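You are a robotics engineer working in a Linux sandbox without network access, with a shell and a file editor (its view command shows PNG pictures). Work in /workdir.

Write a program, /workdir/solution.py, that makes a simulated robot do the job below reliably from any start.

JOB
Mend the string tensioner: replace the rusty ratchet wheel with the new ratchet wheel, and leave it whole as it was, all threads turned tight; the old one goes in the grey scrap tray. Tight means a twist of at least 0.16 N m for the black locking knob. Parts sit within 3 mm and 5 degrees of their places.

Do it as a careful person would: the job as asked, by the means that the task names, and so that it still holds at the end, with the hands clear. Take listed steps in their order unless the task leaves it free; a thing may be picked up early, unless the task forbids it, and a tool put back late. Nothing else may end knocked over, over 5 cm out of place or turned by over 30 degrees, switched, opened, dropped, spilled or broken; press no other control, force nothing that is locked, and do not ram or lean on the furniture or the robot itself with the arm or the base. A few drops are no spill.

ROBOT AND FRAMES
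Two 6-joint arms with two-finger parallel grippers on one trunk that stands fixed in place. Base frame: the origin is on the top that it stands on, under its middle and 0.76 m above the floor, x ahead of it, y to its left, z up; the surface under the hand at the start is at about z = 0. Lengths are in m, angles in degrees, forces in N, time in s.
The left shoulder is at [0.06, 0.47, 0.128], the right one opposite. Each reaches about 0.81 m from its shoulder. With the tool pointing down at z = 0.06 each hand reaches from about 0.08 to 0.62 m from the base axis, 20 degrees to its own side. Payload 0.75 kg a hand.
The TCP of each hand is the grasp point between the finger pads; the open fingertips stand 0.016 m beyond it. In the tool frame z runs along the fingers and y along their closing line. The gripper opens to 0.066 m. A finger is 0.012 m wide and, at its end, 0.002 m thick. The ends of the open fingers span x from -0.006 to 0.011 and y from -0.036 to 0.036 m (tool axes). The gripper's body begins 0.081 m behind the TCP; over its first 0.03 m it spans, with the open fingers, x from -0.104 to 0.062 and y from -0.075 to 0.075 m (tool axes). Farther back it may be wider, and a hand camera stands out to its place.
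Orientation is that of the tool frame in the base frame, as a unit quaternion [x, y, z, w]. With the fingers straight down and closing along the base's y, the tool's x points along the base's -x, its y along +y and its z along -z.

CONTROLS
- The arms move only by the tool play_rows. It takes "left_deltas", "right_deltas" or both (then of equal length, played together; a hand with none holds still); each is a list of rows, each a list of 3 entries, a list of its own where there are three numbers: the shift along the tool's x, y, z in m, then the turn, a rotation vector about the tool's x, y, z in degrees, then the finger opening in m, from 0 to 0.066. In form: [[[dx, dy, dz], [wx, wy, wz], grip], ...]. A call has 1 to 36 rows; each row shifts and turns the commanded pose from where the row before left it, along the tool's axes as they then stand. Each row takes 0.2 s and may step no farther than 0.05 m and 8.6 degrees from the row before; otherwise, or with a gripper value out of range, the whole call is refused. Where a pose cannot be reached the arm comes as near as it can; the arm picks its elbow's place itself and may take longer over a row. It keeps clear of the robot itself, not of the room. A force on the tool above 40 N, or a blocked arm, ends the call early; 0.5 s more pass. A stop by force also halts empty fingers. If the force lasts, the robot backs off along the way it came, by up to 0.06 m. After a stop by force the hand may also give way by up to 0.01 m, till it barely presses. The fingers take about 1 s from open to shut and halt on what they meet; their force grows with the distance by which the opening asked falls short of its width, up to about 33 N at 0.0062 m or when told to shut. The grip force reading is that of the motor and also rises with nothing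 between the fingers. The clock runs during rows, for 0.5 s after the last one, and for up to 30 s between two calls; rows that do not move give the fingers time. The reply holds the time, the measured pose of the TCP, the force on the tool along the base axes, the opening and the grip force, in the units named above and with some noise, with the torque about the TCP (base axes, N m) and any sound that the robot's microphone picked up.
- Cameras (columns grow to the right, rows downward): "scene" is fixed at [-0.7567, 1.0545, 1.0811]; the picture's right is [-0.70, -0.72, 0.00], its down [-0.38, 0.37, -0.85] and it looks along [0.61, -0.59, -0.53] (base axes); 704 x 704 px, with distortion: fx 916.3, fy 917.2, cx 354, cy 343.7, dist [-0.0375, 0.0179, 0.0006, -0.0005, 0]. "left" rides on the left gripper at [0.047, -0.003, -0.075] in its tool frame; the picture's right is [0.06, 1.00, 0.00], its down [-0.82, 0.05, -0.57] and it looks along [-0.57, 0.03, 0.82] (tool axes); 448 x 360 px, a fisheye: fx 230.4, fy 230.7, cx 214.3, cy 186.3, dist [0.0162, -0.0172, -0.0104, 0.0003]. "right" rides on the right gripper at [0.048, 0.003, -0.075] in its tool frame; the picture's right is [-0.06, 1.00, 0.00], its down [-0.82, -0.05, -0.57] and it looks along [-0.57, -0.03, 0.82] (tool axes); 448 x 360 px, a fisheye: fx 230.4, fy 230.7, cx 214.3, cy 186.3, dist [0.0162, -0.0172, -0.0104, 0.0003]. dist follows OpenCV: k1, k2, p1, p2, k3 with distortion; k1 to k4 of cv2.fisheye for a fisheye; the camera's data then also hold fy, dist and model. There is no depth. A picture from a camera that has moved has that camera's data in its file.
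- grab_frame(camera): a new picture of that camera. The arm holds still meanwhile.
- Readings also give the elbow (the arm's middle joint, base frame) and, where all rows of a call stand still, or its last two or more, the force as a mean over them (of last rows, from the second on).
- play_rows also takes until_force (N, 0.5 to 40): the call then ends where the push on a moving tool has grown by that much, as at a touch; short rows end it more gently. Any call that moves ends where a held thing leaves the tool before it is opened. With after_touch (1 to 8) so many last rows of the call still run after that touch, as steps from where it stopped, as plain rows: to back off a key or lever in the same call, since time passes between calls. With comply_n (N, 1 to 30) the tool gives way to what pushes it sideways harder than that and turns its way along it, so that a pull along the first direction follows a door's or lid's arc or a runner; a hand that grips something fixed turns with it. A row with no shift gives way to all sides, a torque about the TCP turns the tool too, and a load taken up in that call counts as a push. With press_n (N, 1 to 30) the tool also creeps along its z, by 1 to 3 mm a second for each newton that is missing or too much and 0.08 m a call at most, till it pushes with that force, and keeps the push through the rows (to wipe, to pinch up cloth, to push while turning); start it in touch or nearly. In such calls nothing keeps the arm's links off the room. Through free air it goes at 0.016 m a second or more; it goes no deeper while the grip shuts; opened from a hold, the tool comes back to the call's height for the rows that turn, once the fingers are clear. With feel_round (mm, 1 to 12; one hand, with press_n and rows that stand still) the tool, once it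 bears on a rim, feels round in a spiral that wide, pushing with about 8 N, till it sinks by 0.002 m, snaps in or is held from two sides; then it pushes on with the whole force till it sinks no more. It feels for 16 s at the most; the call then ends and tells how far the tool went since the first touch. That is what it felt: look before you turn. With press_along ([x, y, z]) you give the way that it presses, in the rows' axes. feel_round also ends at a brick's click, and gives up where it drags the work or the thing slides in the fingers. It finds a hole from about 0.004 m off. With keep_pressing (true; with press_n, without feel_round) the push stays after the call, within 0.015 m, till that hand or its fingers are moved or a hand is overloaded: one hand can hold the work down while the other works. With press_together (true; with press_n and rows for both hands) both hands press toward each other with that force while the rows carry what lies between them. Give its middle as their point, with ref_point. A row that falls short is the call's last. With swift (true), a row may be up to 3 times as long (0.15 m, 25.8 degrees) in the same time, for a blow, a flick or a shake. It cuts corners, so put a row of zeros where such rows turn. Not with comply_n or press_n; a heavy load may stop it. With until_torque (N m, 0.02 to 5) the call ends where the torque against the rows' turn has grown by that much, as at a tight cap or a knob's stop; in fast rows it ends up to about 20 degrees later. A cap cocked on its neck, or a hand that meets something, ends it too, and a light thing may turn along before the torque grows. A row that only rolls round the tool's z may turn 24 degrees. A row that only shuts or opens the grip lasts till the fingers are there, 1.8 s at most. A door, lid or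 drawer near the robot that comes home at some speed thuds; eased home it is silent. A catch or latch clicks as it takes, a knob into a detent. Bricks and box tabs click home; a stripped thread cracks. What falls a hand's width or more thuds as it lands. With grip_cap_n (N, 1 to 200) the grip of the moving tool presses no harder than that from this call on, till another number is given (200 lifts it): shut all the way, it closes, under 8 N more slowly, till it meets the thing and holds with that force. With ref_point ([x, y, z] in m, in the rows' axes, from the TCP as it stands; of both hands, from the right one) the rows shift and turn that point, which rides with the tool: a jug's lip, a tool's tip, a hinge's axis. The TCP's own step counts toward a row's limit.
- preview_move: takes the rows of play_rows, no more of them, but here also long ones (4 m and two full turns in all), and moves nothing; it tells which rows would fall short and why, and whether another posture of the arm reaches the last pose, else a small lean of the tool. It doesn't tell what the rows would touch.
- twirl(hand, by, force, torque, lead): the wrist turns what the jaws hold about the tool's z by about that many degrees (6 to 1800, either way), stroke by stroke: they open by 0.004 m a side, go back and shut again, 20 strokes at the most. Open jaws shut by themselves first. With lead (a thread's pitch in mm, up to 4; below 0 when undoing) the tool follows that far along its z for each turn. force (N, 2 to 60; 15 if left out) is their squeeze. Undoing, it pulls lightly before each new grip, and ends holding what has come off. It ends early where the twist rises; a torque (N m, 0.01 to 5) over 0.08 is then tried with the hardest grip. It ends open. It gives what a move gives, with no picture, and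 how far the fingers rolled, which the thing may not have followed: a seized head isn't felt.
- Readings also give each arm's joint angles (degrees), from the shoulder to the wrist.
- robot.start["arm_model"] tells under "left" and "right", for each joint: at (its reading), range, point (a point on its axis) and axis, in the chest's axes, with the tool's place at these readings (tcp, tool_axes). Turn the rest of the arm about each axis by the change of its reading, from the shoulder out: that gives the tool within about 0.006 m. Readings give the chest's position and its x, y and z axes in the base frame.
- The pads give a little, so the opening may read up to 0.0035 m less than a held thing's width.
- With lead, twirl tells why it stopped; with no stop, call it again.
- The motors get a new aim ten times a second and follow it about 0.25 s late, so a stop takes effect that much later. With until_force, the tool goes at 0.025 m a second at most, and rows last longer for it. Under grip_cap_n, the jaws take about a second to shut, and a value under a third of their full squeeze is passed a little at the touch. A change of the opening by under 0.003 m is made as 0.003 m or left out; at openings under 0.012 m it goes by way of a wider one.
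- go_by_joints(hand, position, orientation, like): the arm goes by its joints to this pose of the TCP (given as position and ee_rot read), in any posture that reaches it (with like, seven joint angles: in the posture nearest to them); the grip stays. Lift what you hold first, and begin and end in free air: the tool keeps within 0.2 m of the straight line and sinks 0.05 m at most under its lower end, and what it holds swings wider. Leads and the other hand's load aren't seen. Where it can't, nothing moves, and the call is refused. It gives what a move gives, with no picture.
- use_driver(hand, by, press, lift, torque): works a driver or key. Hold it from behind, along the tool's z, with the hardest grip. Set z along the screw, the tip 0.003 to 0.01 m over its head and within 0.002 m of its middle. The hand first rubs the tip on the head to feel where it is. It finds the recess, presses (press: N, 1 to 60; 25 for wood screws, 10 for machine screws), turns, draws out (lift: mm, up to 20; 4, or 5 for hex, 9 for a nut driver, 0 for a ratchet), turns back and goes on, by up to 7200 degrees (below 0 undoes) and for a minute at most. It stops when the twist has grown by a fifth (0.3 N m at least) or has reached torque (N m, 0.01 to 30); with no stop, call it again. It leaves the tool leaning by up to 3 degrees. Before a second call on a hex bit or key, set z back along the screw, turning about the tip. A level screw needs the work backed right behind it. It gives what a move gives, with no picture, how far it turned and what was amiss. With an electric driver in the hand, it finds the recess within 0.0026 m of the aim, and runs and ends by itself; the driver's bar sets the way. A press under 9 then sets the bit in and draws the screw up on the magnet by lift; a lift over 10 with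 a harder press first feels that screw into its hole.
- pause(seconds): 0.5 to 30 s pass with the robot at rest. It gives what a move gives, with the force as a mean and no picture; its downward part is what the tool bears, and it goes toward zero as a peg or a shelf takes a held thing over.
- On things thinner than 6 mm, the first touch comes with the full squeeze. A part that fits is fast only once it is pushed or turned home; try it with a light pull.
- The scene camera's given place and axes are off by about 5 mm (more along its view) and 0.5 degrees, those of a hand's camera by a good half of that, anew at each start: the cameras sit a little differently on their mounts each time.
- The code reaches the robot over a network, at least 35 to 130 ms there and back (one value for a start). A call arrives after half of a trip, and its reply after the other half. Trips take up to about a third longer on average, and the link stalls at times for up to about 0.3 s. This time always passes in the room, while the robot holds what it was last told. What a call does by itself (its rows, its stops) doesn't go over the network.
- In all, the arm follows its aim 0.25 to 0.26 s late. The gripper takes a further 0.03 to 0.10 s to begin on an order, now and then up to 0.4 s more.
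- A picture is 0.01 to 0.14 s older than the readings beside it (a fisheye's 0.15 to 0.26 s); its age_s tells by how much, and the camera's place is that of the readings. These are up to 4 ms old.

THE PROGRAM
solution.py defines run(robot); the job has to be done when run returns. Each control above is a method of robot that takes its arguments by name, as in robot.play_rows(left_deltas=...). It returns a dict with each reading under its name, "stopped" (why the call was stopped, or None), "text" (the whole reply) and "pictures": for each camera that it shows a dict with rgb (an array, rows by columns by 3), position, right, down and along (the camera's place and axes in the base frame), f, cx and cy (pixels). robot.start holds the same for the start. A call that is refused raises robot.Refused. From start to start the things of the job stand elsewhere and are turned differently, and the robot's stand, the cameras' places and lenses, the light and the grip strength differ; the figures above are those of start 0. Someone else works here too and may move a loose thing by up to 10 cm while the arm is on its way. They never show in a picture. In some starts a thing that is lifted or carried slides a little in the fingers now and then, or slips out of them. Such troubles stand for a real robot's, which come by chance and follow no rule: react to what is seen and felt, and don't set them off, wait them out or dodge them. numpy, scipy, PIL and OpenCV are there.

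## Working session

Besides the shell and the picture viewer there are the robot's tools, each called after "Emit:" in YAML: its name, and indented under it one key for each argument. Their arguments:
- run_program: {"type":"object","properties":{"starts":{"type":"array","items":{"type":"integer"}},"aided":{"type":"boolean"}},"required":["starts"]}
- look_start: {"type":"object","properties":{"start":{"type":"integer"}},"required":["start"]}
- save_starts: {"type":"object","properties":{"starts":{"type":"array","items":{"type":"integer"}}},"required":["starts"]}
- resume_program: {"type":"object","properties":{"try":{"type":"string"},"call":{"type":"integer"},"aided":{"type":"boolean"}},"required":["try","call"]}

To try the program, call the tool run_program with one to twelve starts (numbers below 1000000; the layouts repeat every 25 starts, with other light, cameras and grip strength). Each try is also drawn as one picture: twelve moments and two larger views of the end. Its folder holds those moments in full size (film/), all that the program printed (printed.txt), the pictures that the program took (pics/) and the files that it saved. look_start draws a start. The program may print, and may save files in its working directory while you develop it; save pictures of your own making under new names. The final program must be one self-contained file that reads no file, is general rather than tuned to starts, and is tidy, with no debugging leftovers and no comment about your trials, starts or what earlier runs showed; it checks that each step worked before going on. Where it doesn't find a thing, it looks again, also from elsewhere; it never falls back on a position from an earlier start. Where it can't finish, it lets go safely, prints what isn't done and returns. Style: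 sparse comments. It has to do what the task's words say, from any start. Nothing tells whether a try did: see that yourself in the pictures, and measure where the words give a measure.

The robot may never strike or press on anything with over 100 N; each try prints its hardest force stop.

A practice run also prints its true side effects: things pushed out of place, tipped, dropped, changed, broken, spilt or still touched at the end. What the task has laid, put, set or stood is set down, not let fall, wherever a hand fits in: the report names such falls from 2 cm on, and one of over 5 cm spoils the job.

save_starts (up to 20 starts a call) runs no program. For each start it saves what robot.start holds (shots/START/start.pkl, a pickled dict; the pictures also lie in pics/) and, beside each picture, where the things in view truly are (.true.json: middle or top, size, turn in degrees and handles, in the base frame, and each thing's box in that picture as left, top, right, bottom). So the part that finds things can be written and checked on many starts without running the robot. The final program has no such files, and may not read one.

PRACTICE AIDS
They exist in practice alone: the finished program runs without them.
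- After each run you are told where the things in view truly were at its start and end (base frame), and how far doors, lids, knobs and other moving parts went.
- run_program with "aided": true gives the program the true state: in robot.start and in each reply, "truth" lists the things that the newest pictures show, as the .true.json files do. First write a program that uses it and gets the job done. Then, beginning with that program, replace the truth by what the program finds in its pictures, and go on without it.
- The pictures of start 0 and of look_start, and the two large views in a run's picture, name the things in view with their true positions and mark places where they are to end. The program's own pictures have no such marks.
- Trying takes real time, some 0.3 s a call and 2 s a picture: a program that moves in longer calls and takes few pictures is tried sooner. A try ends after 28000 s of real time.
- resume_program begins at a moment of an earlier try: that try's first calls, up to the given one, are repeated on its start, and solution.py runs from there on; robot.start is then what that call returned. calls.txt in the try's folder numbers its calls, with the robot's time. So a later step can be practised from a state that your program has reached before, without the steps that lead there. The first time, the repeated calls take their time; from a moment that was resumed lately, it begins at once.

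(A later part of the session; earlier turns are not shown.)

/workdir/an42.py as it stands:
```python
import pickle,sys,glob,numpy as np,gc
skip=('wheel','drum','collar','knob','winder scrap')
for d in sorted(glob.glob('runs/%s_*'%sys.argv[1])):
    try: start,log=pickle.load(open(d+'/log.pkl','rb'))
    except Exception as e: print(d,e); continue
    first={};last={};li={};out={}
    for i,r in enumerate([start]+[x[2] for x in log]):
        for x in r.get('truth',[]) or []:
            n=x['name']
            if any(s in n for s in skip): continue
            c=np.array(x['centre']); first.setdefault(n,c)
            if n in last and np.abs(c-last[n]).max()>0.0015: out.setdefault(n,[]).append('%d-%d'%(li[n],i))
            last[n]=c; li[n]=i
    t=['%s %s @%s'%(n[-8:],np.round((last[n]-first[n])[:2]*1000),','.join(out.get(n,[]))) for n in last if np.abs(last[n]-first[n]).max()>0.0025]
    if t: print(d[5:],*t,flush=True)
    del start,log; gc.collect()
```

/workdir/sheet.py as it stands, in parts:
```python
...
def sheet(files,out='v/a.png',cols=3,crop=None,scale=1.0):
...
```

```bash
cd /workdir && cat src/e_things.py src/tj.py src/z_dev.py mk.sh brief.sh
```

```text
CHROMA = np.array([[1, -1, 0], [1, 1, -2]], np.float32).T / np.sqrt([2, 6], dtype=np.float32)
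GREY = (-0.02, -0.1)
GLARE = 245
SPINDLE_TIP = 0.121
BODY, SWING = 0.07, 0.135  # how far behind the TCP the gripper's body begins, and how wide it swings


class Part:
    """A round part. Its pose (p, R) is that of the middle of its top face."""

    def __init__(self, name, seat, height, radius, depth, face, colour, rims, shades=(0.4, 5.0)):
        self.name, self.seat, self.height, self.radius = name, seat, height, radius
        self.face, self.colour, self.shades = face, np.array(colour, np.float32), shades
        # Where its top lies in the hand. The knob, which has no hole, sits on the wrist's axis.
        self.grip = TIPS * [face[0] > 0, 0, 1] - UP * depth
        self.outline = rims + ring(0.0052) if face[0] else rims
        self.p, self.R, self.lost = None, LEVEL, False
        self.held_p, self.held_R = self.grip, DOWN

    def tool_at(self, R):
        """Where the TCP holds the part by its rim, with the tool in these axes."""
        return self.p - 0.007 * self.R[:, 2] - R @ (self.grip + UP * 0.007)

    def hull(self, p, R, margin=0.0):
        rim = ring(self.radius + margin).points[::4]
        return p + np.vstack([rim, rim - UP * self.height]) @ R.T

    def likeness(self, rgb):
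        """How well colours match the part's, however bright; glare may wash them out."""
        chroma = np.log(rgb + 12) @ CHROMA
        share = np.clip(chroma @ self.colour / (self.colour @ self.colour), 0.6, 1.3)
        return np.exp(-0.5 * ((chroma - share[..., None] * self.colour) ** 2).sum(-1) / 0.12 ** 2)

    def face_colours(self, view, p, R):
        points = np.stack([p + ring(0.01).points * r / 0.01 @ R.T for r in np.linspace(*self.face, 4)])
        seen = view.sample(view.free, points, cv2.INTER_NEAREST) > 0
        return view.sample(view.rgb, points)[seen] if seen.mean() > 0.4 else None

    def face_match(self, view, p, R):
        rgb = self.face_colours(view, p, R)
        return 0.0 if rgb is None else float(np.maximum(self.likeness(rgb), 0.5 * (rgb.max(1) > GLARE)).mean())

    def shade_match(self, view, p, R):
        """Whether the face is about as light as the part's, beside the rest of the picture."""
        rgb = self.face_colours(view, p, R)
        shade = 1.0 if rgb is None else (np.median(rgb.mean(1)) + 1) / (np.median(view.gray) + 1)
        return min(1.0, shade / self.shades[0], self.shades[1] / shade)

    def fit(self, views, p, R, spread, reach=8):
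        """The nearby pose that the views bear out best, and how well, from 0 to 1."""
        p, R, borne, seen = fit_outline(views, self.outline, p, R, spread, reach)
        colour = max(self.face_match(view, p, R) for view in views)
        return p, R, borne * min(1.0, colour / 0.5, seen / 0.5)

    def candidates(self, view, count=5):
        """Places that look like the part's face."""
        z = self.height + 0.006
        grid = Grid(view.t[:2] - 1.3 * (view.t[2] - z), view.t[:2] + 1.3 * (view.t[2] - z), 0.0015)
        points = grid.points(z)
        seen = (view.sample(view.free, points, cv2.INTER_NEAREST) > 0).astype(np.float32)
        rgb = cv2.GaussianBlur(view.sample(view.rgb, points), (0, 0), 0.7)
        light = np.log(rgb.mean(2) + 12)
        slope = np.hypot(*np.gradient(light))
        even = (self.likeness(rgb) / (1 + (slope / 0.08) ** 2)).astype(np.float32)
        distance = np.hypot(*np.mgrid[-25:26, -25:26]) * grid.cell

        def mean(image, inner, outer):
            kernel = ((distance >= inner) & (distance <= outer)).astype(np.float32)
            return cv2.filter2D(image * seen, -1, kernel / kernel.sum(), borderType=cv2.BORDER_CONSTANT)

        score = mean(even, *self.face) - 0.5 * mean(even, self.radius + 0.003, self.radius + 0.009)
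        if self.face[0]:
            score *= 0.6 + np.clip(mean(light, 0.007, 0.011) - mean(light, 0.0, 0.005), 0.0, 0.8)
        score *= mean(seen, 0.0, 0.012) > 0.95
        return [at(xy, z) for xy, value in peaks(score, grid, count) if value > 0.1]

    def seek(self, view):
        """Poses, with their scores, in which the part may be lying somewhere in a view."""
        found = []
        for p in self.candidates(view):
            fits = [self.fit([view], view.on_level(view.project(p), self.height + z), LEVEL,
                             [0.004] * 3 + [0.15, 0.15, 0]) for z in (0.0, 0.01, 0.02)]
            p, R, score = max(fits, key=lambda fit: fit[2])
            if p[2] > self.height - 0.012:
                found.append((p, R, score * self.shade_match(view, p, R)))
        return sorted(found, key=lambda fit: -fit[2])


def make_parts():
    teeth = ring(0.0134) + ring(0.0246, -0.0043, rough=0.001)
    wheel = dict(seat=0.03, height=0.015, radius=0.026, depth=0.0125, face=(0.007, 0.021), rims=teeth)
    return (
        Part("rusty ratchet wheel", colour=(0.23, 0.2), **wheel),
        Part("new ratchet wheel", colour=GREY, **wheel),
        Part("brass drum half", 0.045, 0.014, 0.024, 0.0125, (0.007, 0.017), (0.19, 0.78),
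             ring(0.0193) + ring(0.0239, -0.0048) + ring(0.0236, -0.014, 1)),
        Part("blue drum half", 0.059, 0.014, 0.024, 0.0115, (0.007, 0.021), (-0.4, -0.8),
             ring(0.0237, 0.0, -1) + ring(0.0238, -0.01, 1)),
        Part("white nylon collar", 0.073, 0.016, 0.013, 0.0125, (0.0068, 0.0112), GREY,
             ring(0.0128, 0.0, -1) + ring(0.0129, -0.016, 1), shades=(1.8, 20.0)),
        Part("red hand wheel", 0.089, 0.018, 0.0255, 0.014, (0.007, 0.022), (0.67, 0.32),
             ring(0.0254, 0.0, -1) + ring(0.0256, -0.0126, 1)),
        Part("black locking knob", 0.108, 0.025, 0.0167, 0.0135, (0.0, 0.014), GREY,
             ring(0.0165, 0.0, -1) + ring(0.0159, 0.0, 1) + ring(0.0161, -0.0176, 1), shades=(0.01, 0.8)))


class Box:
    """A flat thing on the table, known by its upper edge: a rectangle, or an oval if it has no corners."""

    def __init__(self, name, length, width, height, side=0, corner=None):
        self.name, self.size, self.height = name, np.array([length, width]), height
        self.outline = rectangle(length, width, side, corner) if corner else oval(length, width)
        self.edge = rectangle(length, width) if corner else self.outline
        self.p, self.R, self.lost = None, LEVEL, False

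    @property
    def yaw(self):
        return np.arctan2(self.R[1, 0], self.R[0, 0])

    @property
    def rim(self):
        return self.p + self.edge.points @ self.R.T

    def fit(self, views, p, R, reach=6):
        p, R, borne, seen = fit_outline(views, self.outline, p, R, [0.003, 0.003, 0, 0, 0, 0.04], reach)
        return p, R, borne * min(1.0, seen * len(views) / 0.4)

    def distance(self, xy, margin=0.0):
        local = (np.asarray(xy)[..., :2] - self.p[:2]) @ self.R[:2, :2]
        return np.linalg.norm(np.maximum(np.abs(local) - self.size / 2 - margin, 0.0), axis=-1)

    def seek(self, views, around, span):
        """Poses within span of a place, with their scores, the best first."""
        grid = Grid(around[:2] - span - self.size[0], around[:2] + span + self.size[0], 0.002)
        edges = [sum(maps) for maps in zip(*(level_edges(view, grid, self.height) for view in views))]
        near = np.hypot(grid.x - around[0], grid.y - around[1]) < span
        guesses = []
        for yaw in np.radians(np.arange(0, 180, 3)):
            votes, seen = outline_votes(edges, grid, self.edge, yaw)
            guesses += [(score, tuple(xy), yaw) for xy, score in peaks(near * votes / (seen + 0.5), grid, 2, 0.03)]
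        distinct = []
        for _, xy, yaw in sorted(guesses, reverse=True):
            if len(distinct) < 8 and all(apart(xy, a) > 0.012 or abs(wrap(yaw - b, np.pi)) > 0.15 for a, b in distinct):
                distinct.append((xy, yaw))
        return sorted((self.fit(views, at(xy, self.height), rot(UP * yaw)) for xy, yaw in distinct),
                      key=lambda fit: -fit[2])


class Leaflet:
    """The tall card that leans back behind the tensioner. Its pose is that of the middle of its foot, x pointing back."""

    HALF, HEIGHT, LEAN, MARGIN = 0.21, 0.265, 0.5, 0.015

    def __init__(self, bare, views):
        p, R = self.guess(bare, views)
        end, slope = np.array([0.0, self.HALF, 0.0]), np.array([self.LEAN, 0.0, 1.0])
        edges = [line(a, b, gap=0.01) for a, b in
                 ((-end, end), (end, end + self.HEIGHT * slope), (-end + self.HEIGHT * slope, -end))]
        self.p, self.R, _, _ = max((fit_outline(views, edges[0] + edges[1] + edges[2], p + R @ [0, y, 0], R,
                                                [0.02, 0.02, 0, 0, 0, 0.07], reach=16)
                                    for y in np.linspace(-0.045, 0.045, 7)), key=lambda fit: fit[2])
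        self.points = self.p + np.array([z * slope + k * (1 + self.MARGIN / self.HALF) * end
                                         for z in np.arange(0.0, self.HEIGHT, 0.01)
                                         for k in np.linspace(-1, 1, 31)]) @ self.R.T

    def guess(self, bare, views):
        """A rough pose, from the cloth that the card hides."""
        cloth = np.float32(2.0 * bare - (sum(view.flat_seen for view in views) > 1))[::5, ::5]
        grid = TABLE.coarser(5)
        window, guesses = Grid((-0.26, -0.26), (0.261, 0.261), grid.cell).points(0.0), []
        for yaw in np.radians(np.arange(-40, 41, 2)):
            back, along, _ = np.moveaxis(window @ rot(UP * yaw), 2, 0)
            card = (np.abs(along) < self.HALF) & (back > 0.03) & (back < 0.13)
            rim = (np.abs(along) < self.HALF + 0.04) & (back > -0.015) & (back < 0.13) & ~card
            scores = cv2.filter2D(cloth, -1, rim / rim.sum() - card / card.sum(), borderType=cv2.BORDER_CONSTANT)
            guesses += [(score, tuple(xy), yaw) for xy, score in peaks(scores, grid, 1)]
        _, xy, yaw = max(guesses)
        return at(xy, 0.0), rot(UP * yaw)

    def headroom(self, xy):
        """How high the TCP has to be at a place for the hand to turn all round clear of the card."""
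        back, along = np.moveaxis((np.asarray(xy)[..., :2] - self.p[:2]) @ self.R[:2, :2], -1, 0)
        aside = np.clip(np.abs(along) - self.HALF - self.MARGIN, 0.0, SWING)
        height = np.minimum((back + np.sqrt(SWING ** 2 - aside ** 2)) / self.LEAN, self.HEIGHT)
        return np.minimum(height - BODY, 8 * (SWING - aside))

NOTES = []
RESUME = None
NULL = False
PROBE = True
def test(robot):
    if RESUME: S = pickle.load(open(RESUME, 'rb')); robot.start = S['start']
    job = Job(robot); robot.job = job
    def note(*a):
        line = '%3d %5.0f ' % (robot.n, robot.t) + ' '.join(str(x) for x in a); NOTES.append(line)
        open('notes.txt', 'a').write(line + '\n')
    def mm(v): return '[' + ' '.join('%.1f' % (x * 1000) for x in v) + ']'
    def deg(v): return '[' + ' '.join('%.1f' % np.degrees(x) for x in v) + ']'
    def tr(part):
        x = robot.truth.get(part.name)
        return '' if not x else 'T%s t%s' % (mm(x['centre']), x['tilt'])
    last = {}
    fit = Part.fit
    def spy_fit(s, *a, **k):
        r = fit(s, *a, **k); last['q'] = max(r[2], last.get('q', 0) if last.get('n') == robot.n else 0); last['n'] = robot.n; return r
    Part.fit = spy_fit
    def after(cls, name, say):
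        f = getattr(cls, name)
        def g(*a, **k):
            try: r = f(*a, **k)
            except Trouble as e:
                if last.get('e') is not e: note('!!', name, str(e), 'q %.2f' % last.get('q', 0))
                last['e'] = e; raise
            t = say(r, *a)
            if t: note(name, t)
            return r
        setattr(cls, name, g)
    after(Job, 'survey', lambda r, j, arm, *a: '%s %s %s yaw %.1f base %s q %.2f %s' % (arm.side, arm.fit, mm(r[1]), np.degrees(r[2]), mm(j.base.p), last['q'], deg(arm.errors[:5])))
    after(Job, 'find_things', lambda r, j: 'tray %s new %s %s board %s racket %s' % (mm(j.tray.p), mm(j.new.p), tr(j.new), j.board.p is not None and mm(j.board.p), j.racket.p is not None and mm(j.racket.p)))
    after(Job, 'refit', lambda r, j, part, *a: '%s %s tilt %s moved %.1f q %.2f %s' % (part.name[:9], mm(part.p), deg(part.R[:2, 2]), r * 1000, last['q'], tr(part)))
    after(Job, 'in_hand', lambda r, j, arm: '%s %s held %s tilt %s w %.1f F %s q %.2f %s' % (arm.holds.name[:9], mm(arm.holds.p), mm(arm.holds.held_p - arm.holds.grip), deg(arm.holds.held_R[:2, 2]), arm.width * 1000, np.round(arm.force), last['q'], tr(arm.holds)))
    after(Job, 'lower', lambda r, j, arm, p, R: '%s off %s F %s' % (r, mm(arm.p - p), np.round(arm.force)))
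    after(Arm, 'aim', lambda r, arm, p, R: 'off %s' % mm(arm.p - p))
    after(Arm, 'send', lambda r, arm, *a: r and '%s %s F %s' % (r[8:18] + r[32:60], mm(arm.p), np.round(arm.force)))
    after(Arm, 'roll', lambda r, arm, a: a * (-1 if job.new.p is not None and job.on_spindle(job.new) else 1) > 0 and '%s F %s Tz %s q6 %.0f' % (mm(arm.p), np.round(arm.force), arm.reply[arm.side + '_ft_torque'][2], np.degrees(arm.q[5])))
    def dump(k):
        pickle.dump(dict(k=k, errors={a.side: a.errors for a in job.arms}, trim={a.side: a.trim for a in job.arms}, start=robot.start, spindle=job.spindle, bare=job.bare, leaflet=job.leaflet.__dict__,
            active=job.active and job.active.side, things=[(x.p, x.R) for x in job.parts + (job.base, job.tray, job.board, job.racket)]), open('state_%03d.pkl' % robot.n, 'wb'))
    def stepped(r, j, step, part):
        k = j.steps().index((step, part)) + 1; dump(k)
        if k == 6 and NULL: j.confirm(copy.copy(j.new), j.seat(j.new), LEVEL)
        return '===== %d %s %s' % (k, part.name, tr(part))
    after(Job, 'persist', stepped)
    srch = Job.search
    def limited(j, part):
        last['s'] = last.get('s', 0) + 1
        if last['s'] > 5: raise Trouble('dev limit')
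        return srch(j, part)
    Job.search = limited
    after(Job, 'find_things', lambda r, j: dump(0))
    after(Job, 'search', lambda r, j, part: '%s %s %s' % (part.name, mm(part.p), tr(part)))
    after(Job, 'confirm', lambda r, j, part, p, R: '%s %s %s q %.2f %s' % (part.name[:9], mm(p), r, last['q'], tr(part)))
    after(Job, 'locate', lambda r, j, box, *a: '%s %s %s' % (box.name, mm(box.p), tr(box)))
    after(Job, 'reach_round', lambda r, j, arm, part, *a: '%s %s pitch %.0f' % (arm.side, mm(part.held_p - part.grip), np.degrees(part.held_R[0, 2])))
    after(Arm, 'sync', lambda r, arm, *a: '')
    after(Job, 'recover', lambda r, j: 'ok')
    after(Job, 'check_hold', lambda r, j, arm: '')
    after(Job, 'move', lambda r, j, *a: '')
    for nm in ('enter', 'mount', 'screw_on', 'unscrew', 'check_base', 'grip_axes', 'bring'): after(Job, nm, lambda *a: '')
    tw = robot.twirl
    def twirl(**k):
        r = tw(**k); note('twirl', r['stopped'], r['text'].split('chest axes')[1][55:].strip().replace('\n', ' ')); return r
    robot.twirl = twirl
    try:
        if RESUME:
            robot.n = int(RESUME[-7:-4]); now = robot.pause(seconds=0.5)
            for a in job.arms: a.errors, a.trim = S['errors'][a.side], S['trim'][a.side]; a.read(now); a.sync()
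            job.spindle, job.bare, job.active = S['spindle'], S['bare'], S['active'] and getattr(job, S['active'])
            job.leaflet = Leaflet.__new__(Leaflet); job.leaflet.__dict__ = S['leaflet']
            for x, (p, R) in zip(job.parts + (job.base, job.tray, job.board, job.racket), S['things']): x.p, x.R = p, R
            if 'experiment' in globals(): return experiment(job, robot, note, mm, tr)
            for step, part in job.steps()[S['k']:]: job.persist(step, part)
            job.retire(job.active)
        else: job.run()
        print('done')
        if PROBE:
            pickle.dump({n: x for n, x in robot.truth.items()}, open('truth_done.pkl', 'wb'))
            arm = job.nearest_arm(job.spindle); knob = job.knob
            job.reach_round(arm, knob, arm.upright(job.spindle, 0.0))
            def yaw():
                arm.look(); return robot.truth['black locking knob']['yaw']
            y0 = yaw(); out = []
            for t in (0.17, 0.21, 0.25, 0.30):
                arm.set_grip(0.0, grip_cap_n=200)
                st = arm.roll(arm.turn + np.radians(25), pace=1.5, until_torque=t) or ''
                arm.set_grip(0.046); arm.roll(0.0)
                out.append('%.2f:%s:%s' % (t, 'T' if 'torque' in st else '-', round(yaw() - y0, 1)))
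            note('PROBE', *out)
            arm.set_grip(OPEN); job.rise(arm); job.retire(arm)
    finally:
        robot.grab_frame(camera='scene')
        pickle.dump({n: x for n, x in robot.truth.items()}, open('truth.pkl', 'wb'))


import pickle, time, traceback
np.set_printoptions(precision=2, suppress=True, linewidth=200)
class Spy:
    def __init__(s, robot):
        s._r = robot; s.log = []; s.start = robot.start; s.Refused = robot.Refused; s.n = 0; s.t = 0; s.truth = {}
        s.note(robot.start)
    def note(s, r):
        for x in r.get('truth', []) or []: s.truth[x['name']] = x
    def __getattr__(s, name):
        f = getattr(s._r, name)
        def g(**k):
            try: r = f(**k)
            except s.Refused as e:
                open('notes.txt', 'a').write('!! REFUSED %s %s\n' % (name, str(e)[:150])); raise
            s.n += 1; s.t = r.get('time', s.t)
            s.log.append((name, k, r)); s.note(r)
            return r
        return g
def run(robot):
    spy = Spy(robot)
    try:
        test(spy)
    except Exception:
        t = traceback.format_exc(); open("trace.txt", "w").write(t); print(t.splitlines()[-1], [l.split()[-1] for l in t.splitlines() if "File" in l and l.split()[-1] != "g"])
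    finally:
        pickle.dump((robot.start, spy.log), open('log.pkl', 'wb'))
#!/bin/bash
cd /workdir; cat src/[a-h]_*.py $(for t in "$@"; do echo src/$t.py; done) src/z_dev.py > solution.py; cat src/[a-h]_*.py > core.py; python3 -c "import solution"
#!/bin/bash
for d in /workdir/runs/$1*; do echo "## $(basename $d)"; grep -E '!!|search|locate|twirl|PROBE|lower False' $d/notes.txt | cut -c1-${2:-170} | head -${3:-9}; tail -1 $d/notes.txt | cut -c1-130; done
```

```bash
cd /workdir && cat src/b_view.py src/c_edges.py src/d_calibrate.py
```

```text
class Grid:
    """A level raster: columns run along x, rows along y."""

    def __init__(self, low, high, cell):
        self.low, self.cell = np.array(low, float), cell
        self.x, self.y = np.meshgrid(np.arange(low[0], high[0], cell, dtype=np.float32),
                                     np.arange(low[1], high[1], cell, dtype=np.float32))

    def points(self, z):
        return np.dstack([self.x, self.y, np.full_like(self.x, z)])

    def place(self, cells):
        return self.low + self.cell * np.asarray(cells, float)

    def coarser(self, times):
        return Grid(self.low, self.place(np.subtract(self.x.shape[::-1], 0.5)), times * self.cell)

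    def cells(self, xy):
        return (np.asarray(xy)[..., :2] - self.low) / self.cell


TABLE = Grid((-0.05, -0.6), (0.6, 0.55), 0.001)


class View:
    """A hand camera's picture with its true pose."""

    def __init__(self, picture, arm):
        self.arm, self.width = arm, arm.width
        self.rgb = np.asarray(picture["rgb"], np.float32)
        self.gray = cv2.cvtColor(self.rgb, cv2.COLOR_RGB2GRAY)
        self.tone = np.sqrt(self.rgb * (100 / max(np.median(self.gray), 10)) + 8)
        self.soft = cv2.GaussianBlur(self.tone, (0, 0), 0.6)
        self.f = np.array([picture["f"], picture["fy"]], np.float32)
        self.c = np.array([picture["cx"], picture["cy"]], np.float32)
        self.k = [float(k) for k in picture["dist"]]
        R, t = given_pose(picture)
        tool = R @ arm.eye_R.T
        self.q = arm.ik(t - tool @ arm.eye_t, tool, arm.q)
        self.place(arm.errors)
        self.free = self.clear_of_fingers()

    def pose(self, errors):
        p, R = self.arm.true_pose(self.q, errors)
        return R @ rot(errors[11:14]) @ self.arm.eye_R, p + R @ (self.arm.eye_t + errors[14:]), p, R

    def place(self, errors):
        self.R, self.t, self.tool_p, self.tool_R = self.pose(errors)

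    def bent(self, angle):
        a2, k = angle * angle, self.k
        return 1 + a2 * (k[0] + a2 * (k[1] + a2 * (k[2] + a2 * k[3])))

    def project(self, points):
        points = np.asarray(points)
        c = (points - self.t.astype(points.dtype)) @ self.R.astype(points.dtype)
        r = np.hypot(c[..., 0], c[..., 1]) + 1e-9
        angle = np.arctan2(r, c[..., 2])
        pixels = c[..., :2] * (angle * self.bent(angle) / r)[..., None] * self.f + self.c
        return np.where((angle < 1.25)[..., None], pixels, -99)

    def rays(self, pixels):
        a = (np.asarray(pixels, float) - self.c) / self.f
        d = np.linalg.norm(a, axis=-1) + 1e-12
        angle = d.copy()
        for _ in range(8):
            angle = d / self.bent(angle)
        return np.concatenate([a * (np.sin(angle) / d)[..., None], np.cos(angle)[..., None]], -1) @ self.R.T

    def on_level(self, pixels, z):
        rays = self.rays(pixels)
        return self.t + rays * ((z - self.t[2]) / rays[..., 2:])

    def sample(self, image, points, how=cv2.INTER_LINEAR):
        u = self.project(points).astype(np.float32)
        return cv2.remap(image, u[..., 0], u[..., 1], how)

    def clear_of_fingers(self):
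        free = np.zeros(self.gray.shape, np.uint8)
        cv2.circle(free, tuple(int(c) for c in self.c), 245, 1, -1)
        half = self.width / 2
        for side in (-1, 1):
            finger = np.array([[x, side * (half + y), z] for x, y, z in (
                (0.012, -0.002, 0.019), (0.012, 0.006, 0.019), (-0.008, -0.002, 0.019), (-0.008, 0.006, 0.019),
                (0.014, -0.002, -0.04), (0.014, 0.03, -0.03), (0.014, 0.045, -0.05), (-0.03, -0.002, -0.07),
                (0.005, -0.002, -0.07), (-0.01, 0.05, -0.07))])
            pixels = self.project(self.tool_p + finger @ self.tool_R.T)
            corner = [[free.shape[1] * (side > 0), y] for y in (170, free.shape[0])]
            hull = cv2.convexHull(np.vstack([pixels[pixels[:, 0] != -99], corner]).astype(np.int32))
            cv2.fillConvexPoly(free, hull, 0)
        return free

    def without(self, points):
        """The same view, with what lies behind these points left out."""
        view, pixels = copy.copy(self), self.project(points)
        view.free = cv2.fillConvexPoly(self.free.copy(), cv2.convexHull(pixels.astype(np.int32)), 0)
        return view

    def flatten(self):
        """Lays the picture on the table, with even contrast."""
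        points = TABLE.points(0.0)
        near = np.hypot(TABLE.x - self.t[0], TABLE.y - self.t[1]) < 1.5 * self.t[2]
        seen = ((self.sample(self.free, points, cv2.INTER_NEAREST) > 0) & near).astype(np.float32)
        gray = cv2.GaussianBlur(self.sample(self.gray, points), (0, 0), 0.8)
        weight = cv2.blur(seen, (25, 25)) + 1e-3
        gray = (gray - cv2.blur(gray * seen, (25, 25)) / weight) * seen
        gray /= np.sqrt(np.abs(cv2.blur(gray * gray, (25, 25))) / weight + 25)
        self.flat = np.clip(128 + 50 * gray, 0, 255).astype(np.uint8)
        self.flat_seen = cv2.erode(seen.astype(np.uint8), np.ones((17, 17), np.uint8))


class Outline:
    """Points on a thing's edges, in its own axes, with the way each edge runs (anticlockwise round the thing).

    side 1 marks lower edges, seen where the wall faces the camera, -1 upper edges, which stand
    out where it faces away, 0 edges seen all round. rough is how far the true edge strays.
    """

    def __init__(self, points, ways, side=0, rough=0.0):
        self.points, self.ways = np.array(points), np.array(ways)
        self.normals = np.cross(self.ways, UP)
        self.side, self.rough = side + np.zeros(len(points)), rough + np.zeros(len(points))

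    def __add__(self, other):
        return Outline(*(np.concatenate([getattr(self, name), getattr(other, name)])
                         for name in ("points", "ways", "side", "rough")))


def ring(radius, z=0.0, side=0, rough=0.0):
    a = np.linspace(0, 2 * np.pi, int(24 + 2400 * radius), endpoint=False)
    return Outline(np.c_[radius * np.cos(a), radius * np.sin(a), z + 0 * a], np.c_[-np.sin(a), np.cos(a), 0 * a],
                   side, rough)


def line(a, b, side=0, gap=0.003):
    a, b = np.array(a), np.array(b)
    n = int(np.linalg.norm(b - a) / gap) + 1
    return Outline(np.linspace(a, b, n + 2)[1:-1], [unit(b - a)] * n, side)


def rectangle(length, width, side=0, corner=0.0):
    x, y = length / 2, width / 2
    edges = [line([s * x, s * (corner - y), 0], [s * x, s * (y - corner), 0], side)
             + line([s * (x - corner), s * y, 0], [s * (corner - x), s * y, 0], side) for s in (1, -1)]
    return edges[0] + edges[1]


def oval(length, width, fullness=2.2):
    circle = unit(ring(0.06).points)
    points = circle / np.linalg.norm(circle, fullness, axis=1, keepdims=True) * [length / 2, width / 2, 0]
    return Outline(points, unit(np.roll(points, -1, 0) - np.roll(points, 1, 0)))


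def level_edges(view, grid, z):
    """Edge directions (as doubled angles) of a picture laid on the level z, and where it shows that level."""
    points = grid.points(z)
    seen = view.sample(view.free, points, cv2.INTER_NEAREST) > 0
    seen &= np.hypot(grid.x - view.t[0], grid.y - view.t[1]) < 1.7 * (view.t[2] - z)
    seen = cv2.erode(seen.astype(np.uint8), np.ones((3, 3), np.uint8)).astype(np.float32)
    image = cv2.GaussianBlur(view.sample(view.tone, points), (0, 0), 0.7)
    gx, gy = (cv2.Sobel(image, cv2.CV_32F, 1 - k, k, scale=0.125) for k in (0, 1))
    power = (gx * gx + gy * gy).sum(2)
    scale = seen / (power + cv2.blur(power, (5, 5)) + 0.02) * 1.6
    return (gx * gx - gy * gy).sum(2) * scale, 2 * (gx * gy).sum(2) * scale, seen


def outline_votes(edges, grid, outline, yaw=0.0):
    """For each cell as the outline's middle: the share of it that edges bear out, and the share in sight."""
    points, normals = (a @ rot(UP * yaw).T for a in (outline.points, outline.normals))
    cells = points[:, :2] / grid.cell
    half = int(np.abs(cells).max()) + 2
    low = np.floor(cells).astype(int)
    weights = (normals[:, 0] ** 2 - normals[:, 1] ** 2, 2 * normals[:, 0] * normals[:, 1], np.ones(len(cells)))
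    maps = []
    for image, weight in zip(edges, weights):
        kernel = np.zeros((2 * half + 1, 2 * half + 1), np.float32)
        for corner in ((0, 0), (0, 1), (1, 0), (1, 1)):
            share = np.prod(1 - np.abs(low + corner - cells), axis=1)
            np.add.at(kernel, (half + low[:, 1] + corner[1], half + low[:, 0] + corner[0]), weight * share)
        maps.append(cv2.filter2D(image, -1, kernel / len(cells), borderType=cv2.BORDER_CONSTANT))
    return maps[0] + maps[1], maps[2]


def peaks(score, grid, count=5, spacing=0.015):
    score, found = score.copy(), []
    for _ in range(count):
        row, column = np.unravel_index(np.argmax(score), score.shape)
        found.append((grid.place([column, row]), float(score[row, column])))
        cv2.circle(score, (int(column), int(row)), int(spacing / grid.cell), -1e9, -1)
    return found


def edges_across(view, outline, p, R, reach):
    """Edges that cross the outline's normals within reach pixels.

    Gives, for each point in sight: how a change of pose moves it, its roughness in pixels, and
    the places and strengths of the edges along its normal.
    """
    points, normals = p + outline.points @ R.T, outline.normals @ R.T
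    facing = (unit(view.t - points) * normals).sum(1)
    keep = (facing * outline.side >= 0) & (view.sample(view.free, points[None], cv2.INTER_NEAREST)[0] > 0)
    if keep.sum() < 4:
        return None
    points = points[keep]
    u = view.project(points)
    slopes = np.stack([view.project(points + 1e-5 * axis) - u for axis in R.T], 2) / 1e-5
    along = unit(np.einsum("nij,nj->ni", slopes, outline.ways[keep]))
    across = along[:, ::-1] * [1, -1]
    shift = np.einsum("ni,nij->nj", across, slopes)
    steps = np.arange(-reach - 1.5, reach + 1.6, 0.5)
    lanes = []
    for lane in (-1.2, 0.0, 1.2):
        pixels = (u[:, None] + across[:, None] * steps[:, None] + lane * along[:, None]).astype(np.float32)
        lanes.append(cv2.remap(view.soft, pixels[..., 0], pixels[..., 1], cv2.INTER_LINEAR,
                               borderMode=cv2.BORDER_REPLICATE))
    profile = sum(lanes) / 3
    rise = np.linalg.norm(profile[:, 4:] - profile[:, :-4], axis=2) / 2
    sideways = np.linalg.norm(lanes[2] - lanes[0], axis=2)[:, 3:-3] / 2.4
    before, top, after = rise[:, :-2], rise[:, 1:-1], rise[:, 2:]
    places = steps[3:-3] + 0.25 * np.clip((after - before) / (2 * top - before - after + 1e-9), -1, 1)
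    strengths = (top > before) * (top >= after) * top ** 2 / (top ** 2 + 4 * sideways ** 2 + 0.25 ** 2)
    rough = outline.rough[keep] * np.abs((shift * outline.normals[keep]).sum(1))
    return np.c_[shift, np.cross(outline.points[keep], shift)], rough, places, strengths ** 2, np.flatnonzero(keep)


def fit_outline(views, outline, p, R, spread, reach=6):
    """Moves a pose till its outline lies on edges; spread is how freely, along and about its own axes.

    Gives the pose, the share of the outline in sight that edges bear out, and the share in sight.
    """
    spread, moved = np.array(spread, float), np.zeros(6)
    for reach, blurs in ((reach, (reach / 2, reach / 3, reach / 4)), (4, (1.5, 1.2, 1.0)), (3, (0.8, 0.6, 0.6))):
        found = [e for e in (edges_across(view, outline, p, R, reach) for view in views) if e]
        if not found:
            return p, R, 0.0, 0.0
        J, rough, places, strengths, _ = (np.concatenate(a) for a in zip(*found))
        J, step = J * spread, np.zeros(6)
        for blur in np.repeat(blurs, 3):
            width = np.hypot(blur, rough)
            pull = strengths * np.exp(-0.5 * ((places - (J @ step)[:, None]) / width[:, None]) ** 2)
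            mass = pull.sum(1) + 1e-9
            weight = mass / (mass + 0.15) / width ** 2 / 4
            aim = (pull * places).sum(1) / mass
            step = np.linalg.solve(J.T @ (J * weight[:, None]) + np.eye(6), J.T @ (weight * aim) - moved)
        moved += step
        p, R = p + R @ (step * spread)[:3], R @ rot((step * spread)[3:])
    whole = len(outline.side) - np.abs(outline.side).sum() / 2
    return p, R, float(np.sqrt(pull.max(1)).mean()), len(J) / len(views) / whole


def shared_rays(a, b, levels):
    """Rays, in camera axes, to spots of the cloth that two views both show."""
    both = a.flat_seen & b.flat_seen
    if both.sum() < 3000:
        return None
    here = cv2.goodFeaturesToTrack(a.flat, 200, 0.15, 8, mask=both, blockSize=9)
    if here is None:
        return None
    there, found, unlike = cv2.calcOpticalFlowPyrLK(a.flat, b.flat, here, None, winSize=(17, 17), maxLevel=levels)
    good = (found[:, 0] > 0) & (unlike[:, 0] < 14)
    if good.sum() < 20:
        return None
    here, there = here[good, 0], there[good, 0]
    _, flat = cv2.findHomography(here, there, cv2.RANSAC, 1.0)
    if flat is None or flat.sum() < 20:
        return None
    return [unit(np.c_[TABLE.place(c[flat[:, 0] > 0]), np.zeros(flat.sum())] - v.t) @ v.R
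            for c, v in ((here, a), (there, b))]


def table_misses(pose_a, rays_a, pose_b, rays_b):
    """How far apart matched rays meet the table, as an angle."""
    spots, reach = [], []
    for (R, t), rays in ((pose_a, rays_a), (pose_b, rays_b)):
        rays = rays @ R.T
        reach.append(-t[2] / rays[:, 2:])
        spots.append(t[:2] + rays[:, :2] * reach[-1])
    return ((spots[0] - spots[1]) / np.hypot(*reach)).ravel()


def fingertips_seen(views):
    """Where the fingertips lie in the camera's axes, from views that were all taken with open fingers."""
    view = copy.copy(views[0])
    view.soft = np.median([other.soft for other in views], 0).astype(np.float32)
    view.free = np.ones_like(view.free)
    half = np.mean([other.width for other in views]) / 2 + 0.0002
    fingers = [line([0.0071, s * half, 0.016], [-0.001, s * half, 0.016], gap=0.0007)
               + line([-0.0023, s * half, 0.014], [-0.0088, s * half, -0.024], gap=0.0015)
               + line([0.0086, s * (half + 0.002), 0.0136], [0.0134, s * (half + 0.0164), -0.014], gap=0.0012)
               for s in (-1, 1)]
    shifts = [[x, y, 0.0] for x in (-0.003, 0.003) for y in (-0.003, 0.003)]
    fits = [fit_outline([view], fingers[0] + fingers[1], view.tool_p + view.tool_R @ shift, view.tool_R,
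                        [0.004] * 3 + [0] * 3, reach=12) for shift in shifts]
    p, R, borne, _ = max(fits, key=lambda fit: fit[2])
    return (p + R @ TIPS - view.t) @ view.R if borne > 0.6 else None


def calibrate(arm, views):
    """Finds the arm's errors with which all views agree on the cloth and show the fingers where they are."""
    spread = np.r_[np.radians([0.6, 0.6, 3, 3, 3, 0.5, 0.5, 1e-3]), 1e-6, 1e-6, 0.002, np.radians([0.3] * 3), [0.003] * 3]
    tips = fingertips_seen(views)
    for levels in (3, 2, 0):
        for view in views:
            view.flatten()
        pairs = [(i, j, shared_rays(views[i], views[j], levels)) for i in range(len(views)) for j in range(i)]
        pairs = [pair for pair in pairs if pair[2]]
        if len(pairs) < len(views) - 1:
            return False

        def misses(x):
            poses = [view.pose(x * spread) for view in views]
            e = np.concatenate([table_misses(poses[i][:2], a, poses[j][:2], b) for i, j, (a, b) in pairs]) / 0.002
            R, t, tool_p, tool_R = poses[0]
            off = [] if tips is None else ((tool_p + tool_R @ TIPS - t) @ R - tips) / 0.00005
            return np.r_[e / (1 + e * e) ** 0.25, off, 4 * x]

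        fit = least_squares(misses, arm.errors / spread, max_nfev=25)
        arm.errors = fit.x * spread
        for view in views:
            view.place(arm.errors)
    arm.read(arm.reply)
    arm.fit = (len(pairs), np.median(np.abs(fit.fun)), tips is not None)  #DEV
    return np.median(np.abs(fit.fun)) < 0.8


def bare_cloth(views):
    """Where views from different places agree on the table's level, so that nothing stands there."""
    def mean(image):
        return cv2.blur(image, (21, 21))

    for view in views:
        view.flatten()
    flats = [cv2.GaussianBlur(view.flat.astype(np.float32) - 128, (0, 0), 1.0) for view in views]
    flats = [flat / np.sqrt(mean(flat * flat) + 30) for flat in flats]
    bare = np.zeros(TABLE.x.shape, np.uint8)
    for i, a in enumerate(views):
        for j, b in enumerate(views[:i]):
            if apart(a.t, b.t) > 0.06:
                bare |= (mean(flats[i] * flats[j]) > 0.55) & a.flat_seen & b.flat_seen
    return bare
```

```bash
cd /workdir && ls runs/028_start88 runs/028_start88/film runs/028_start88/pics | head -120 | tr '\n' ' '; echo; cat calls.py; cat sheet.py; head -8 runs/028_start88/notes.txt | cut -c1-250
```

```text
runs/028_start88: calls.txt film film.png log.pkl notes.txt pics printed.txt solution.py state_040.pkl state_094.pkl state_111.pkl state_130.pkl state_149.pkl state_168.pkl state_187.pkl trace.txt truth.pkl  runs/028_start88/film: 00_0s.png 01_28s.png 02_53s.png 03_88s.png 04_108s.png 05_141s.png 06_169s.png 07_220s.png 08_263s.png 09_329s.png 10_386s.png 11_449s.png  runs/028_start88/pics: 000_left.json 000_left.png 000_right.json 000_right.png 000_scene.json 000_scene.png 004_left.json 004_left.png 007_left.json 007_left.png 009_left.json 009_left.png 012_left.json 012_left.png 014_left.json 014_left.png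 017_left.json 017_left.png 019_left.json 019_left.png 022_left.json 022_left.png 024_left.json 024_left.png 028_right.json 028_right.png 030_right.json 030_right.png 033_right.json 033_right.png 035_right.json 035_right.png 038_right.json 038_right.png 040_right.json 040_right.png 043_right.json 043_right.png 045_right.json 045_right.png 048_right.json 048_right.png 054_right.json 054_right.png 057_right.json 057_right.png 109_right.json 109_right.png 117_right.json 117_right.png 120_right.json 120_right.png 123_right.json 123_right.png 130_right.json 130_right.png 136_right.json 136_right.png 139_right.json 139_right.png 142_right.json 142_right.png 149_right.json 149_right.png 157_right.json 157_right.png 160_right.json 160_right.png 163_right.json 163_right.png 170_right.json 170_right.png 178_right.json 178_right.png 181_right.json 181_right.png 184_right.json 184_right.png 191_right.json 191_right.png 198_right.json 198_right.png 202_right.json 202_right.png 205_right.json 205_right.png 
import sys,glob,pickle,numpy as np
np.set_printoptions(precision=1,suppress=True,linewidth=200)
d=glob.glob('runs/'+sys.argv[1])[0];st,log=pickle.load(open(d+'/log.pkl','rb'))
h=sys.argv[4] if len(sys.argv)>4 else 'right'
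for n in range(int(sys.argv[2]),min(int(sys.argv[3]),len(log))+1):
    name,k,r=log[n-1]
    if name=='grab_frame': print(n,'pic');continue
    rows=k.get('right_deltas',k.get('left_deltas',[]))
    print(n,name[:5],len(rows),'dz %.1f'%(sum(x[0][2] for x in rows)*1000),{a:b for a,b in k.items() if 'deltas' not in a and a not in('position','orientation')} or '','t',r['time'],np.array(r[h+'_position'])*1000,np.array(r[h+'_wrist_force']),'w %.1f'%(r[h+'_gripper_width']*1000),(r['stopped'] or '')[:60])
import sys,glob,os
from PIL import Image, ImageDraw
def sheet(files,out='v/a.png',cols=3,crop=None,scale=1.0):
    ims=[]
    for f in files:
        im=Image.open(f).convert('RGB')
        if crop: im=im.crop(crop)
        im=im.resize((int(im.width*scale),int(im.height*scale)),Image.LANCZOS)
        ImageDraw.Draw(im).text((3,3),os.path.basename(f)[:-4],fill='yellow'); ims.append(im)
    w,h=ims[0].size
    W=Image.new('RGB',(w*min(cols,len(ims)),h*((len(ims)+cols-1)//cols)))
    for i,im in enumerate(ims): W.paste(im.resize((w,h)),((i%cols)*w,(i//cols)*h))
    W.save(out)
if __name__=='__main__':
    run=glob.glob('runs/'+sys.argv[1]+'*')[0]
    fs=sorted(f for f in glob.glob(run+'/pics/*.png') if 'scene' not in f and '000_' not in f)
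    sel=eval('fs'+sys.argv[2]) if sys.argv[2][0]=='[' else [glob.glob(run+'/pics/%03d_*.png'%int(n))[0] for n in sys.argv[2].split(',')]
    sheet(sel,cols=int(sys.argv[3]) if len(sys.argv)>3 else 3,scale=float(sys.argv[4]) if len(sys.argv)>4 else 1,crop=eval(sys.argv[5]) if len(sys.argv)>5 else None)
 21    39 survey left (36, np.float64(0.22522040037329474), True) [186.7 -70.0 132.9] yaw 70.4 base [187.4 -70.8 19.0] q 0.65 [0.2 -0.1 3.6 -0.6 -4.0]
 40    76 survey right (36, np.float64(0.18804760056903064), True) [192.6 -64.4 132.2] yaw 70.9 base [193.1 -64.9 19.0] q 0.59 [0.1 -0.3 0.1 1.1 -0.4]
 40    76 find_things tray [363.0 -309.1 31.0] new [274.2 185.3 25.2] T[275.0 186.0 15.0] t0 board [307.6 152.7 8.0] racket [541.9 309.0 12.0]
 43    88 refit black loc [193.2 -63.1 134.7] tilt [0.0 0.0] moved 2.3 q 0.80 T[195.0 -65.0 120.0] t0
 46    92 refit black loc [193.4 -63.1 133.8] tilt [0.0 0.0] moved 1.7 q 0.77 T[195.0 -65.0 120.0] t0
 46    92 reach_round right [-1.1 0.9 -0.2] pitch 0
 48    97 roll [193.3 -63.3 134.6] F [1. 0. 7.] Tz -0.03 q6 -164
 52   106 roll [193.0 -63.8 134.9] F [-2. -6.  1.] Tz -0.06 q6 -164
```

```bash
cd /workdir && ./brief.sh 028 150 14; python3 an42.py 028 | tail -30
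```

```text
## 028_start26
205   377 !! refit the new ratchet wheel is not where it should be q 0.29
223   412 search new ratchet wheel [110.2 215.8 22.9] T[123.0 212.0 15.0] t0
316   582 !! refit the white nylon collar is not where it should be q 0.02
333   614 search white nylon collar [295.1 -427.2 17.0] T[296.0 -434.0 8.0] t0
487   872 PROBE 0.17:T:1.0 0.21:T:3.0 0.25:T:5.0 0.30:-:29.0
487   872 PROBE 0.17:T:1.0 0.21:T:3.0 0.25:T:5.0 0.30:-:29.0
## 028_start37
424   738 PROBE 0.17:T:2.0 0.21:T:4.0 0.25:T:5.0 0.30:-:28.0
424   738 PROBE 0.17:T:2.0 0.21:T:4.0 0.25:T:5.0 0.30:-:28.0
## 028_start41
427   735 PROBE 0.17:T:1.0 0.21:T:2.0 0.25:T:4.0 0.30:-:28.0
427   735 PROBE 0.17:T:1.0 0.21:T:2.0 0.25:T:4.0 0.30:-:28.0
## 028_start44
163   301 !! check_hold the brass drum half is not where it should be q 0.57
171   313 search brass drum half [246.1 32.8 59.3] T[237.0 41.0 52.0] t0
437   742 PROBE 0.17:T:0.0 0.21:T:1.0 0.25:T:3.0 0.30:-:26.0
437   742 PROBE 0.17:T:0.0 0.21:T:1.0 0.25:T:3.0 0.30:-:26.0
## 028_start53
393   715 PROBE 0.17:T:1.0 0.21:T:3.0 0.25:-:29.0 0.30:-:52.0
393   715 PROBE 0.17:T:1.0 0.21:T:3.0 0.25:-:29.0 0.30:-:52.0
## 028_start54
432   782 PROBE 0.17:T:0.0 0.21:T:0.0 0.25:T:0.0 0.30:-:20.0
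432   782 PROBE 0.17:T:0.0 0.21:T:0.0 0.25:T:0.0 0.30:-:20.0
## 028_start65
424   776 PROBE 0.17:T:1.0 0.21:T:2.0 0.25:T:4.0 0.30:-:28.0
424   776 PROBE 0.17:T:1.0 0.21:T:2.0 0.25:T:4.0 0.30:-:28.0
## 028_start72
190   352 !! refit the new ratchet wheel is not where it should be q 0.20
206   384 search new ratchet wheel [194.2 283.2 23.3] T[198.0 281.0 16.0] t0
456   788 PROBE 0.17:T:1.0 0.21:T:1.0 0.25:T:3.0 0.30:-:26.0
456   788 PROBE 0.17:T:1.0 0.21:T:1.0 0.25:T:3.0 0.30:-:26.0
## 028_start88
224   396 !! check_hold the new ratchet wheel is not where it should be q 0.56
243   437 search new ratchet wheel [152.4 70.4 26.9] T[155.0 67.0 18.0] t27
245   442 !! move the right arm cannot reach [0.14 0.05 0.1 ] q 0.54
246   443 !! move the right arm cannot reach [0.14 0.05 0.1 ] q 0.54
247   445 !! move the right arm cannot reach [0.14 0.05 0.1 ] q 0.54
248   446 !! move the right arm cannot reach [0.14 0.05 0.1 ] q 0.54
249   447 !! move the right arm cannot reach [0.14 0.05 0.1 ] q 0.54
250   448 !! move the right arm cannot reach [0.14 0.05 0.1 ] q 0.54
251   449 !! move the right arm cannot reach [0.14 0.05 0.1 ] q 0.54
251   449 !! persist the right arm cannot reach [0.14 0.05 0.1 ] q 0.54
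251   449 !! persist the right arm cannot reach [0.14 0.05 0.1 ] q 0.54
## 028_start89
200   371 !! check_hold the new ratchet wheel is not where it should be q 0.60
217   406 search new ratchet wheel [301.9 228.2 21.1] T[297.0 226.0 14.0] t15
434   760 PROBE 0.17:T:1.0 0.21:T:2.0 0.25:T:4.0 0.30:-:28.0
434   760 PROBE 0.17:T:1.0 0.21:T:2.0 0.25:T:4.0 0.30:-:28.0
## 028_start90
138   271 !! refit the white nylon collar is not where it should be q 0.15
155   304 search white nylon collar [511.3 310.7 14.3] T[499.0 317.0 9.0] t2
182   352 !! check_hold the brass drum half is not where it should be q 0.63
190   362 search brass drum half [192.4 38.9 58.7] T[183.0 42.0 52.0] t0
313   572 lower False off [0.7 0.7 15.6] F [0. 1. 5.]
342   621 !! reach_round the fingers did not come round the white nylon collar q 0.71
353   636 lower False off [1.3 0.1 10.0] F [-1.  1.  6.]
382   684 !! reach_round the fingers did not come round the white nylon collar q 0.73
400   707 lower False off [2.2 -0.3 15.8] F [ 0. -0.  6.]
429   756 !! reach_round the fingers did not come round the white nylon collar q 0.69
447   779 lower False off [1.0 0.4 16.6] F [ 0. -0.  5.]
476   827 !! reach_round the fingers did not come round the white nylon collar q 0.67
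494   850 lower False off [2.7 -1.0 15.3] F [ 0. -1.  6.]
523   899 !! reach_round the fingers did not come round the white nylon collar q 0.71
694  1181 PROBE 0.17:T:2.0 0.21:T:3.0 0.25:T:4.0 0.30:-:28.0
## 028_start95
440   786 PROBE 0.17:T:1.0 0.21:T:3.0 0.25:T:5.0 0.30:-:30.0
440   786 PROBE 0.17:T:1.0 0.21:T:3.0 0.25:T:5.0 0.30:-:30.0
028_start90 p racket [12.  3.] @398-399,445-446,490-491,492-493
```

```bash
cd /workdir && python3 - <<'E'
import glob
from sheet import sheet
run='runs/028_start88'
fs=sorted(f for f in glob.glob(run+'/pics/*.png') if 'scene' not in f and '000_' not in f)
sheet(fs[-9:],cols=3)
print(fs[-9:])
E
cat runs/028_start88/trace.txt | tail -22 | cut -c1-160; grep -n "nylon\|white" runs/028_start90/notes.txt | cut -c1-190
```

```text
['runs/028_start88/pics/234_left.png', 'runs/028_start88/pics/243_left.png', 'runs/028_start88/pics/248_right.png', 'runs/028_start88/pics/254_right.png', 'runs/028_start88/pics/267_left.png', 'runs/028_start88/pics/270_left.png', 'runs/028_start88/pics/273_left.png', 'runs/028_start88/pics/276_left.png', 'runs/028_start88/pics/280_left.png']
Traceback (most recent call last):
  File "solution.py", line 1609, in run
    test(spy)
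    ~~~~^^^^^
  File "solution.py", line 1567, in test
    else: job.run()
          ~~~~~~~^^
  File "solution.py", line 1463, in run
    self.persist(step, part)
    ~~~~~~~~~~~~^^^^^^^^^^^^
  File "solution.py", line 1513, in g
    try: r = f(*a, **k)
             ~^^^^^^^^^
  File "solution.py", line 1307, in persist
    raise Trouble(str(setback))
<run_path>.Trouble: the right arm cannot reach [0.14 0.05 0.1 ]
29:124   247 refit white nyl [193.1 39.0 90.2] tilt [0.0 0.0] moved 1.4 q 0.82 T[183.0 42.0 81.0] t0
30:127   250 refit white nyl [192.6 38.6 89.2] tilt [0.0 0.0] moved 0.6 q 0.81 T[183.0 42.0 81.0] t0
32:133   263 in_hand white nyl [504.7 302.0 57.8] held [-0.1 0.2 -0.5] tilt [1.0 0.0] w 24.4 F [-3.  1.  2.] q 0.77 T[492.0 308.0 51.0] t0
34:138   271 !! refit the white nylon collar is not where it should be q 0.15
35:155   304 confirm white nyl [511.0 310.9 15.0] True q 0.83 T[499.0 317.0 9.0] t2
36:155   304 search white nylon collar [511.3 310.7 14.3] T[499.0 317.0 9.0] t2
38:155   304 persist ===== 3 white nylon collar T[499.0 317.0 9.0] t2
102:301   557 refit white nyl [511.4 310.5 15.2] tilt [0.0 0.0] moved 0.9 q 0.81 T[499.0 317.0 9.0] t2
105:306   563 refit white nyl [511.7 310.3 15.2] tilt [0.0 0.0] moved 0.4 q 0.88 T[499.0 317.0 9.0] t2
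111:330   601 confirm white nyl [511.7 310.3 15.2] True q 0.82 T[499.0 317.0 9.0] t2
114:342   621 !! reach_round the fingers did not come round the white nylon collar q 0.71
116:346   626 refit white nyl [511.9 310.3 15.1] tilt [0.0 0.0] moved 0.2 q 0.83 T[499.0 317.0 9.0] t2
122:370   665 confirm white nyl [511.9 310.3 15.1] True q 0.81 T[499.0 317.0 9.0] t2
125:382   684 !! reach_round the fingers did not come round the white nylon collar q 0.73
127:386   690 refit white nyl [511.9 310.3 15.4] tilt [0.0 0.0] moved 1.0 q 0.84 T[499.0 317.0 9.0] t2
130:391   696 refit white nyl [512.1 310.2 14.9] tilt [0.0 0.0] moved 0.5 q 0.88 T[499.0 317.0 9.0] t2
137:417   736 confirm white nyl [512.1 310.2 14.9] True q 0.78 T[501.0 316.0 9.0] t2
140:429   756 !! reach_round the fingers did not come round the white nylon collar q 0.69
142:433   761 refit white nyl [513.4 309.9 15.0] tilt [0.0 0.0] moved 0.5 q 0.83 T[501.0 316.0 9.0] t2
146:440   770 refit white nyl [513.3 309.7 14.5] tilt [0.0 0.0] moved 0.6 q 0.88 T[501.0 316.0 9.0] t2
152:464   808 confirm white nyl [513.3 309.7 14.5] True q 0.81 T[501.0 316.0 9.0] t3
155:476   827 !! reach_round the fingers did not come round the white nylon collar q 0.67
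157:480   833 refit white nyl [514.0 310.0 15.2] tilt [0.0 0.0] moved 0.7 q 0.84 T[501.0 316.0 9.0] t3
161:487   841 refit white nyl [514.4 309.4 15.1] tilt [0.0 0.0] moved 0.8 q 0.89 T[502.0 316.0 9.0] t3
167:511   879 confirm white nyl [514.4 309.4 15.1] True q 0.80 T[503.0 315.0 9.0] t4
170:523   899 !! reach_round the fingers did not come round the white nylon collar q 0.71
172:527   904 refit white nyl [515.7 308.9 15.6] tilt [0.0 0.0] moved 0.7 q 0.82 T[503.0 315.0 9.0] t4
175:532   910 refit white nyl [515.9 308.6 15.4] tilt [0.0 0.0] moved 0.3 q 0.85 T[503.0 315.0 9.0] t4
179:539   920 refit white nyl [515.7 308.7 15.2] tilt [0.0 0.0] moved 0.3 q 0.84 T[503.0 315.0 9.0] t4
182:544   926 refit white nyl [515.7 308.6 15.6] tilt [0.0 0.0] moved 0.4 q 0.87 T[503.0 315.0 9.0] t4
184:550   939 in_hand white nyl [189.9 33.7 155.5] held [-4.0 0.1 -3.8] tilt [-3.2 -0.1] w 24.4 F [-2.  6. -2.] q 0.89 T[180.0 38.0 148.0] t4
186:553   944 in_hand white nyl [194.0 38.2 123.1] held [-3.8 -0.0 -3.8] tilt [-2.6 -0.2] w 24.4 F [ 1. -0.  8.] q 0.91 T[184.0 42.0 115.0] t1
189:560   954 refit white nyl [192.4 39.1 89.8] tilt [0.0 0.0] moved 0.9 q 0.83 T[182.0 42.0 81.0] t0
190:560   954 persist ===== 10 white nylon collar T[182.0 42.0 81.0] t0
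```

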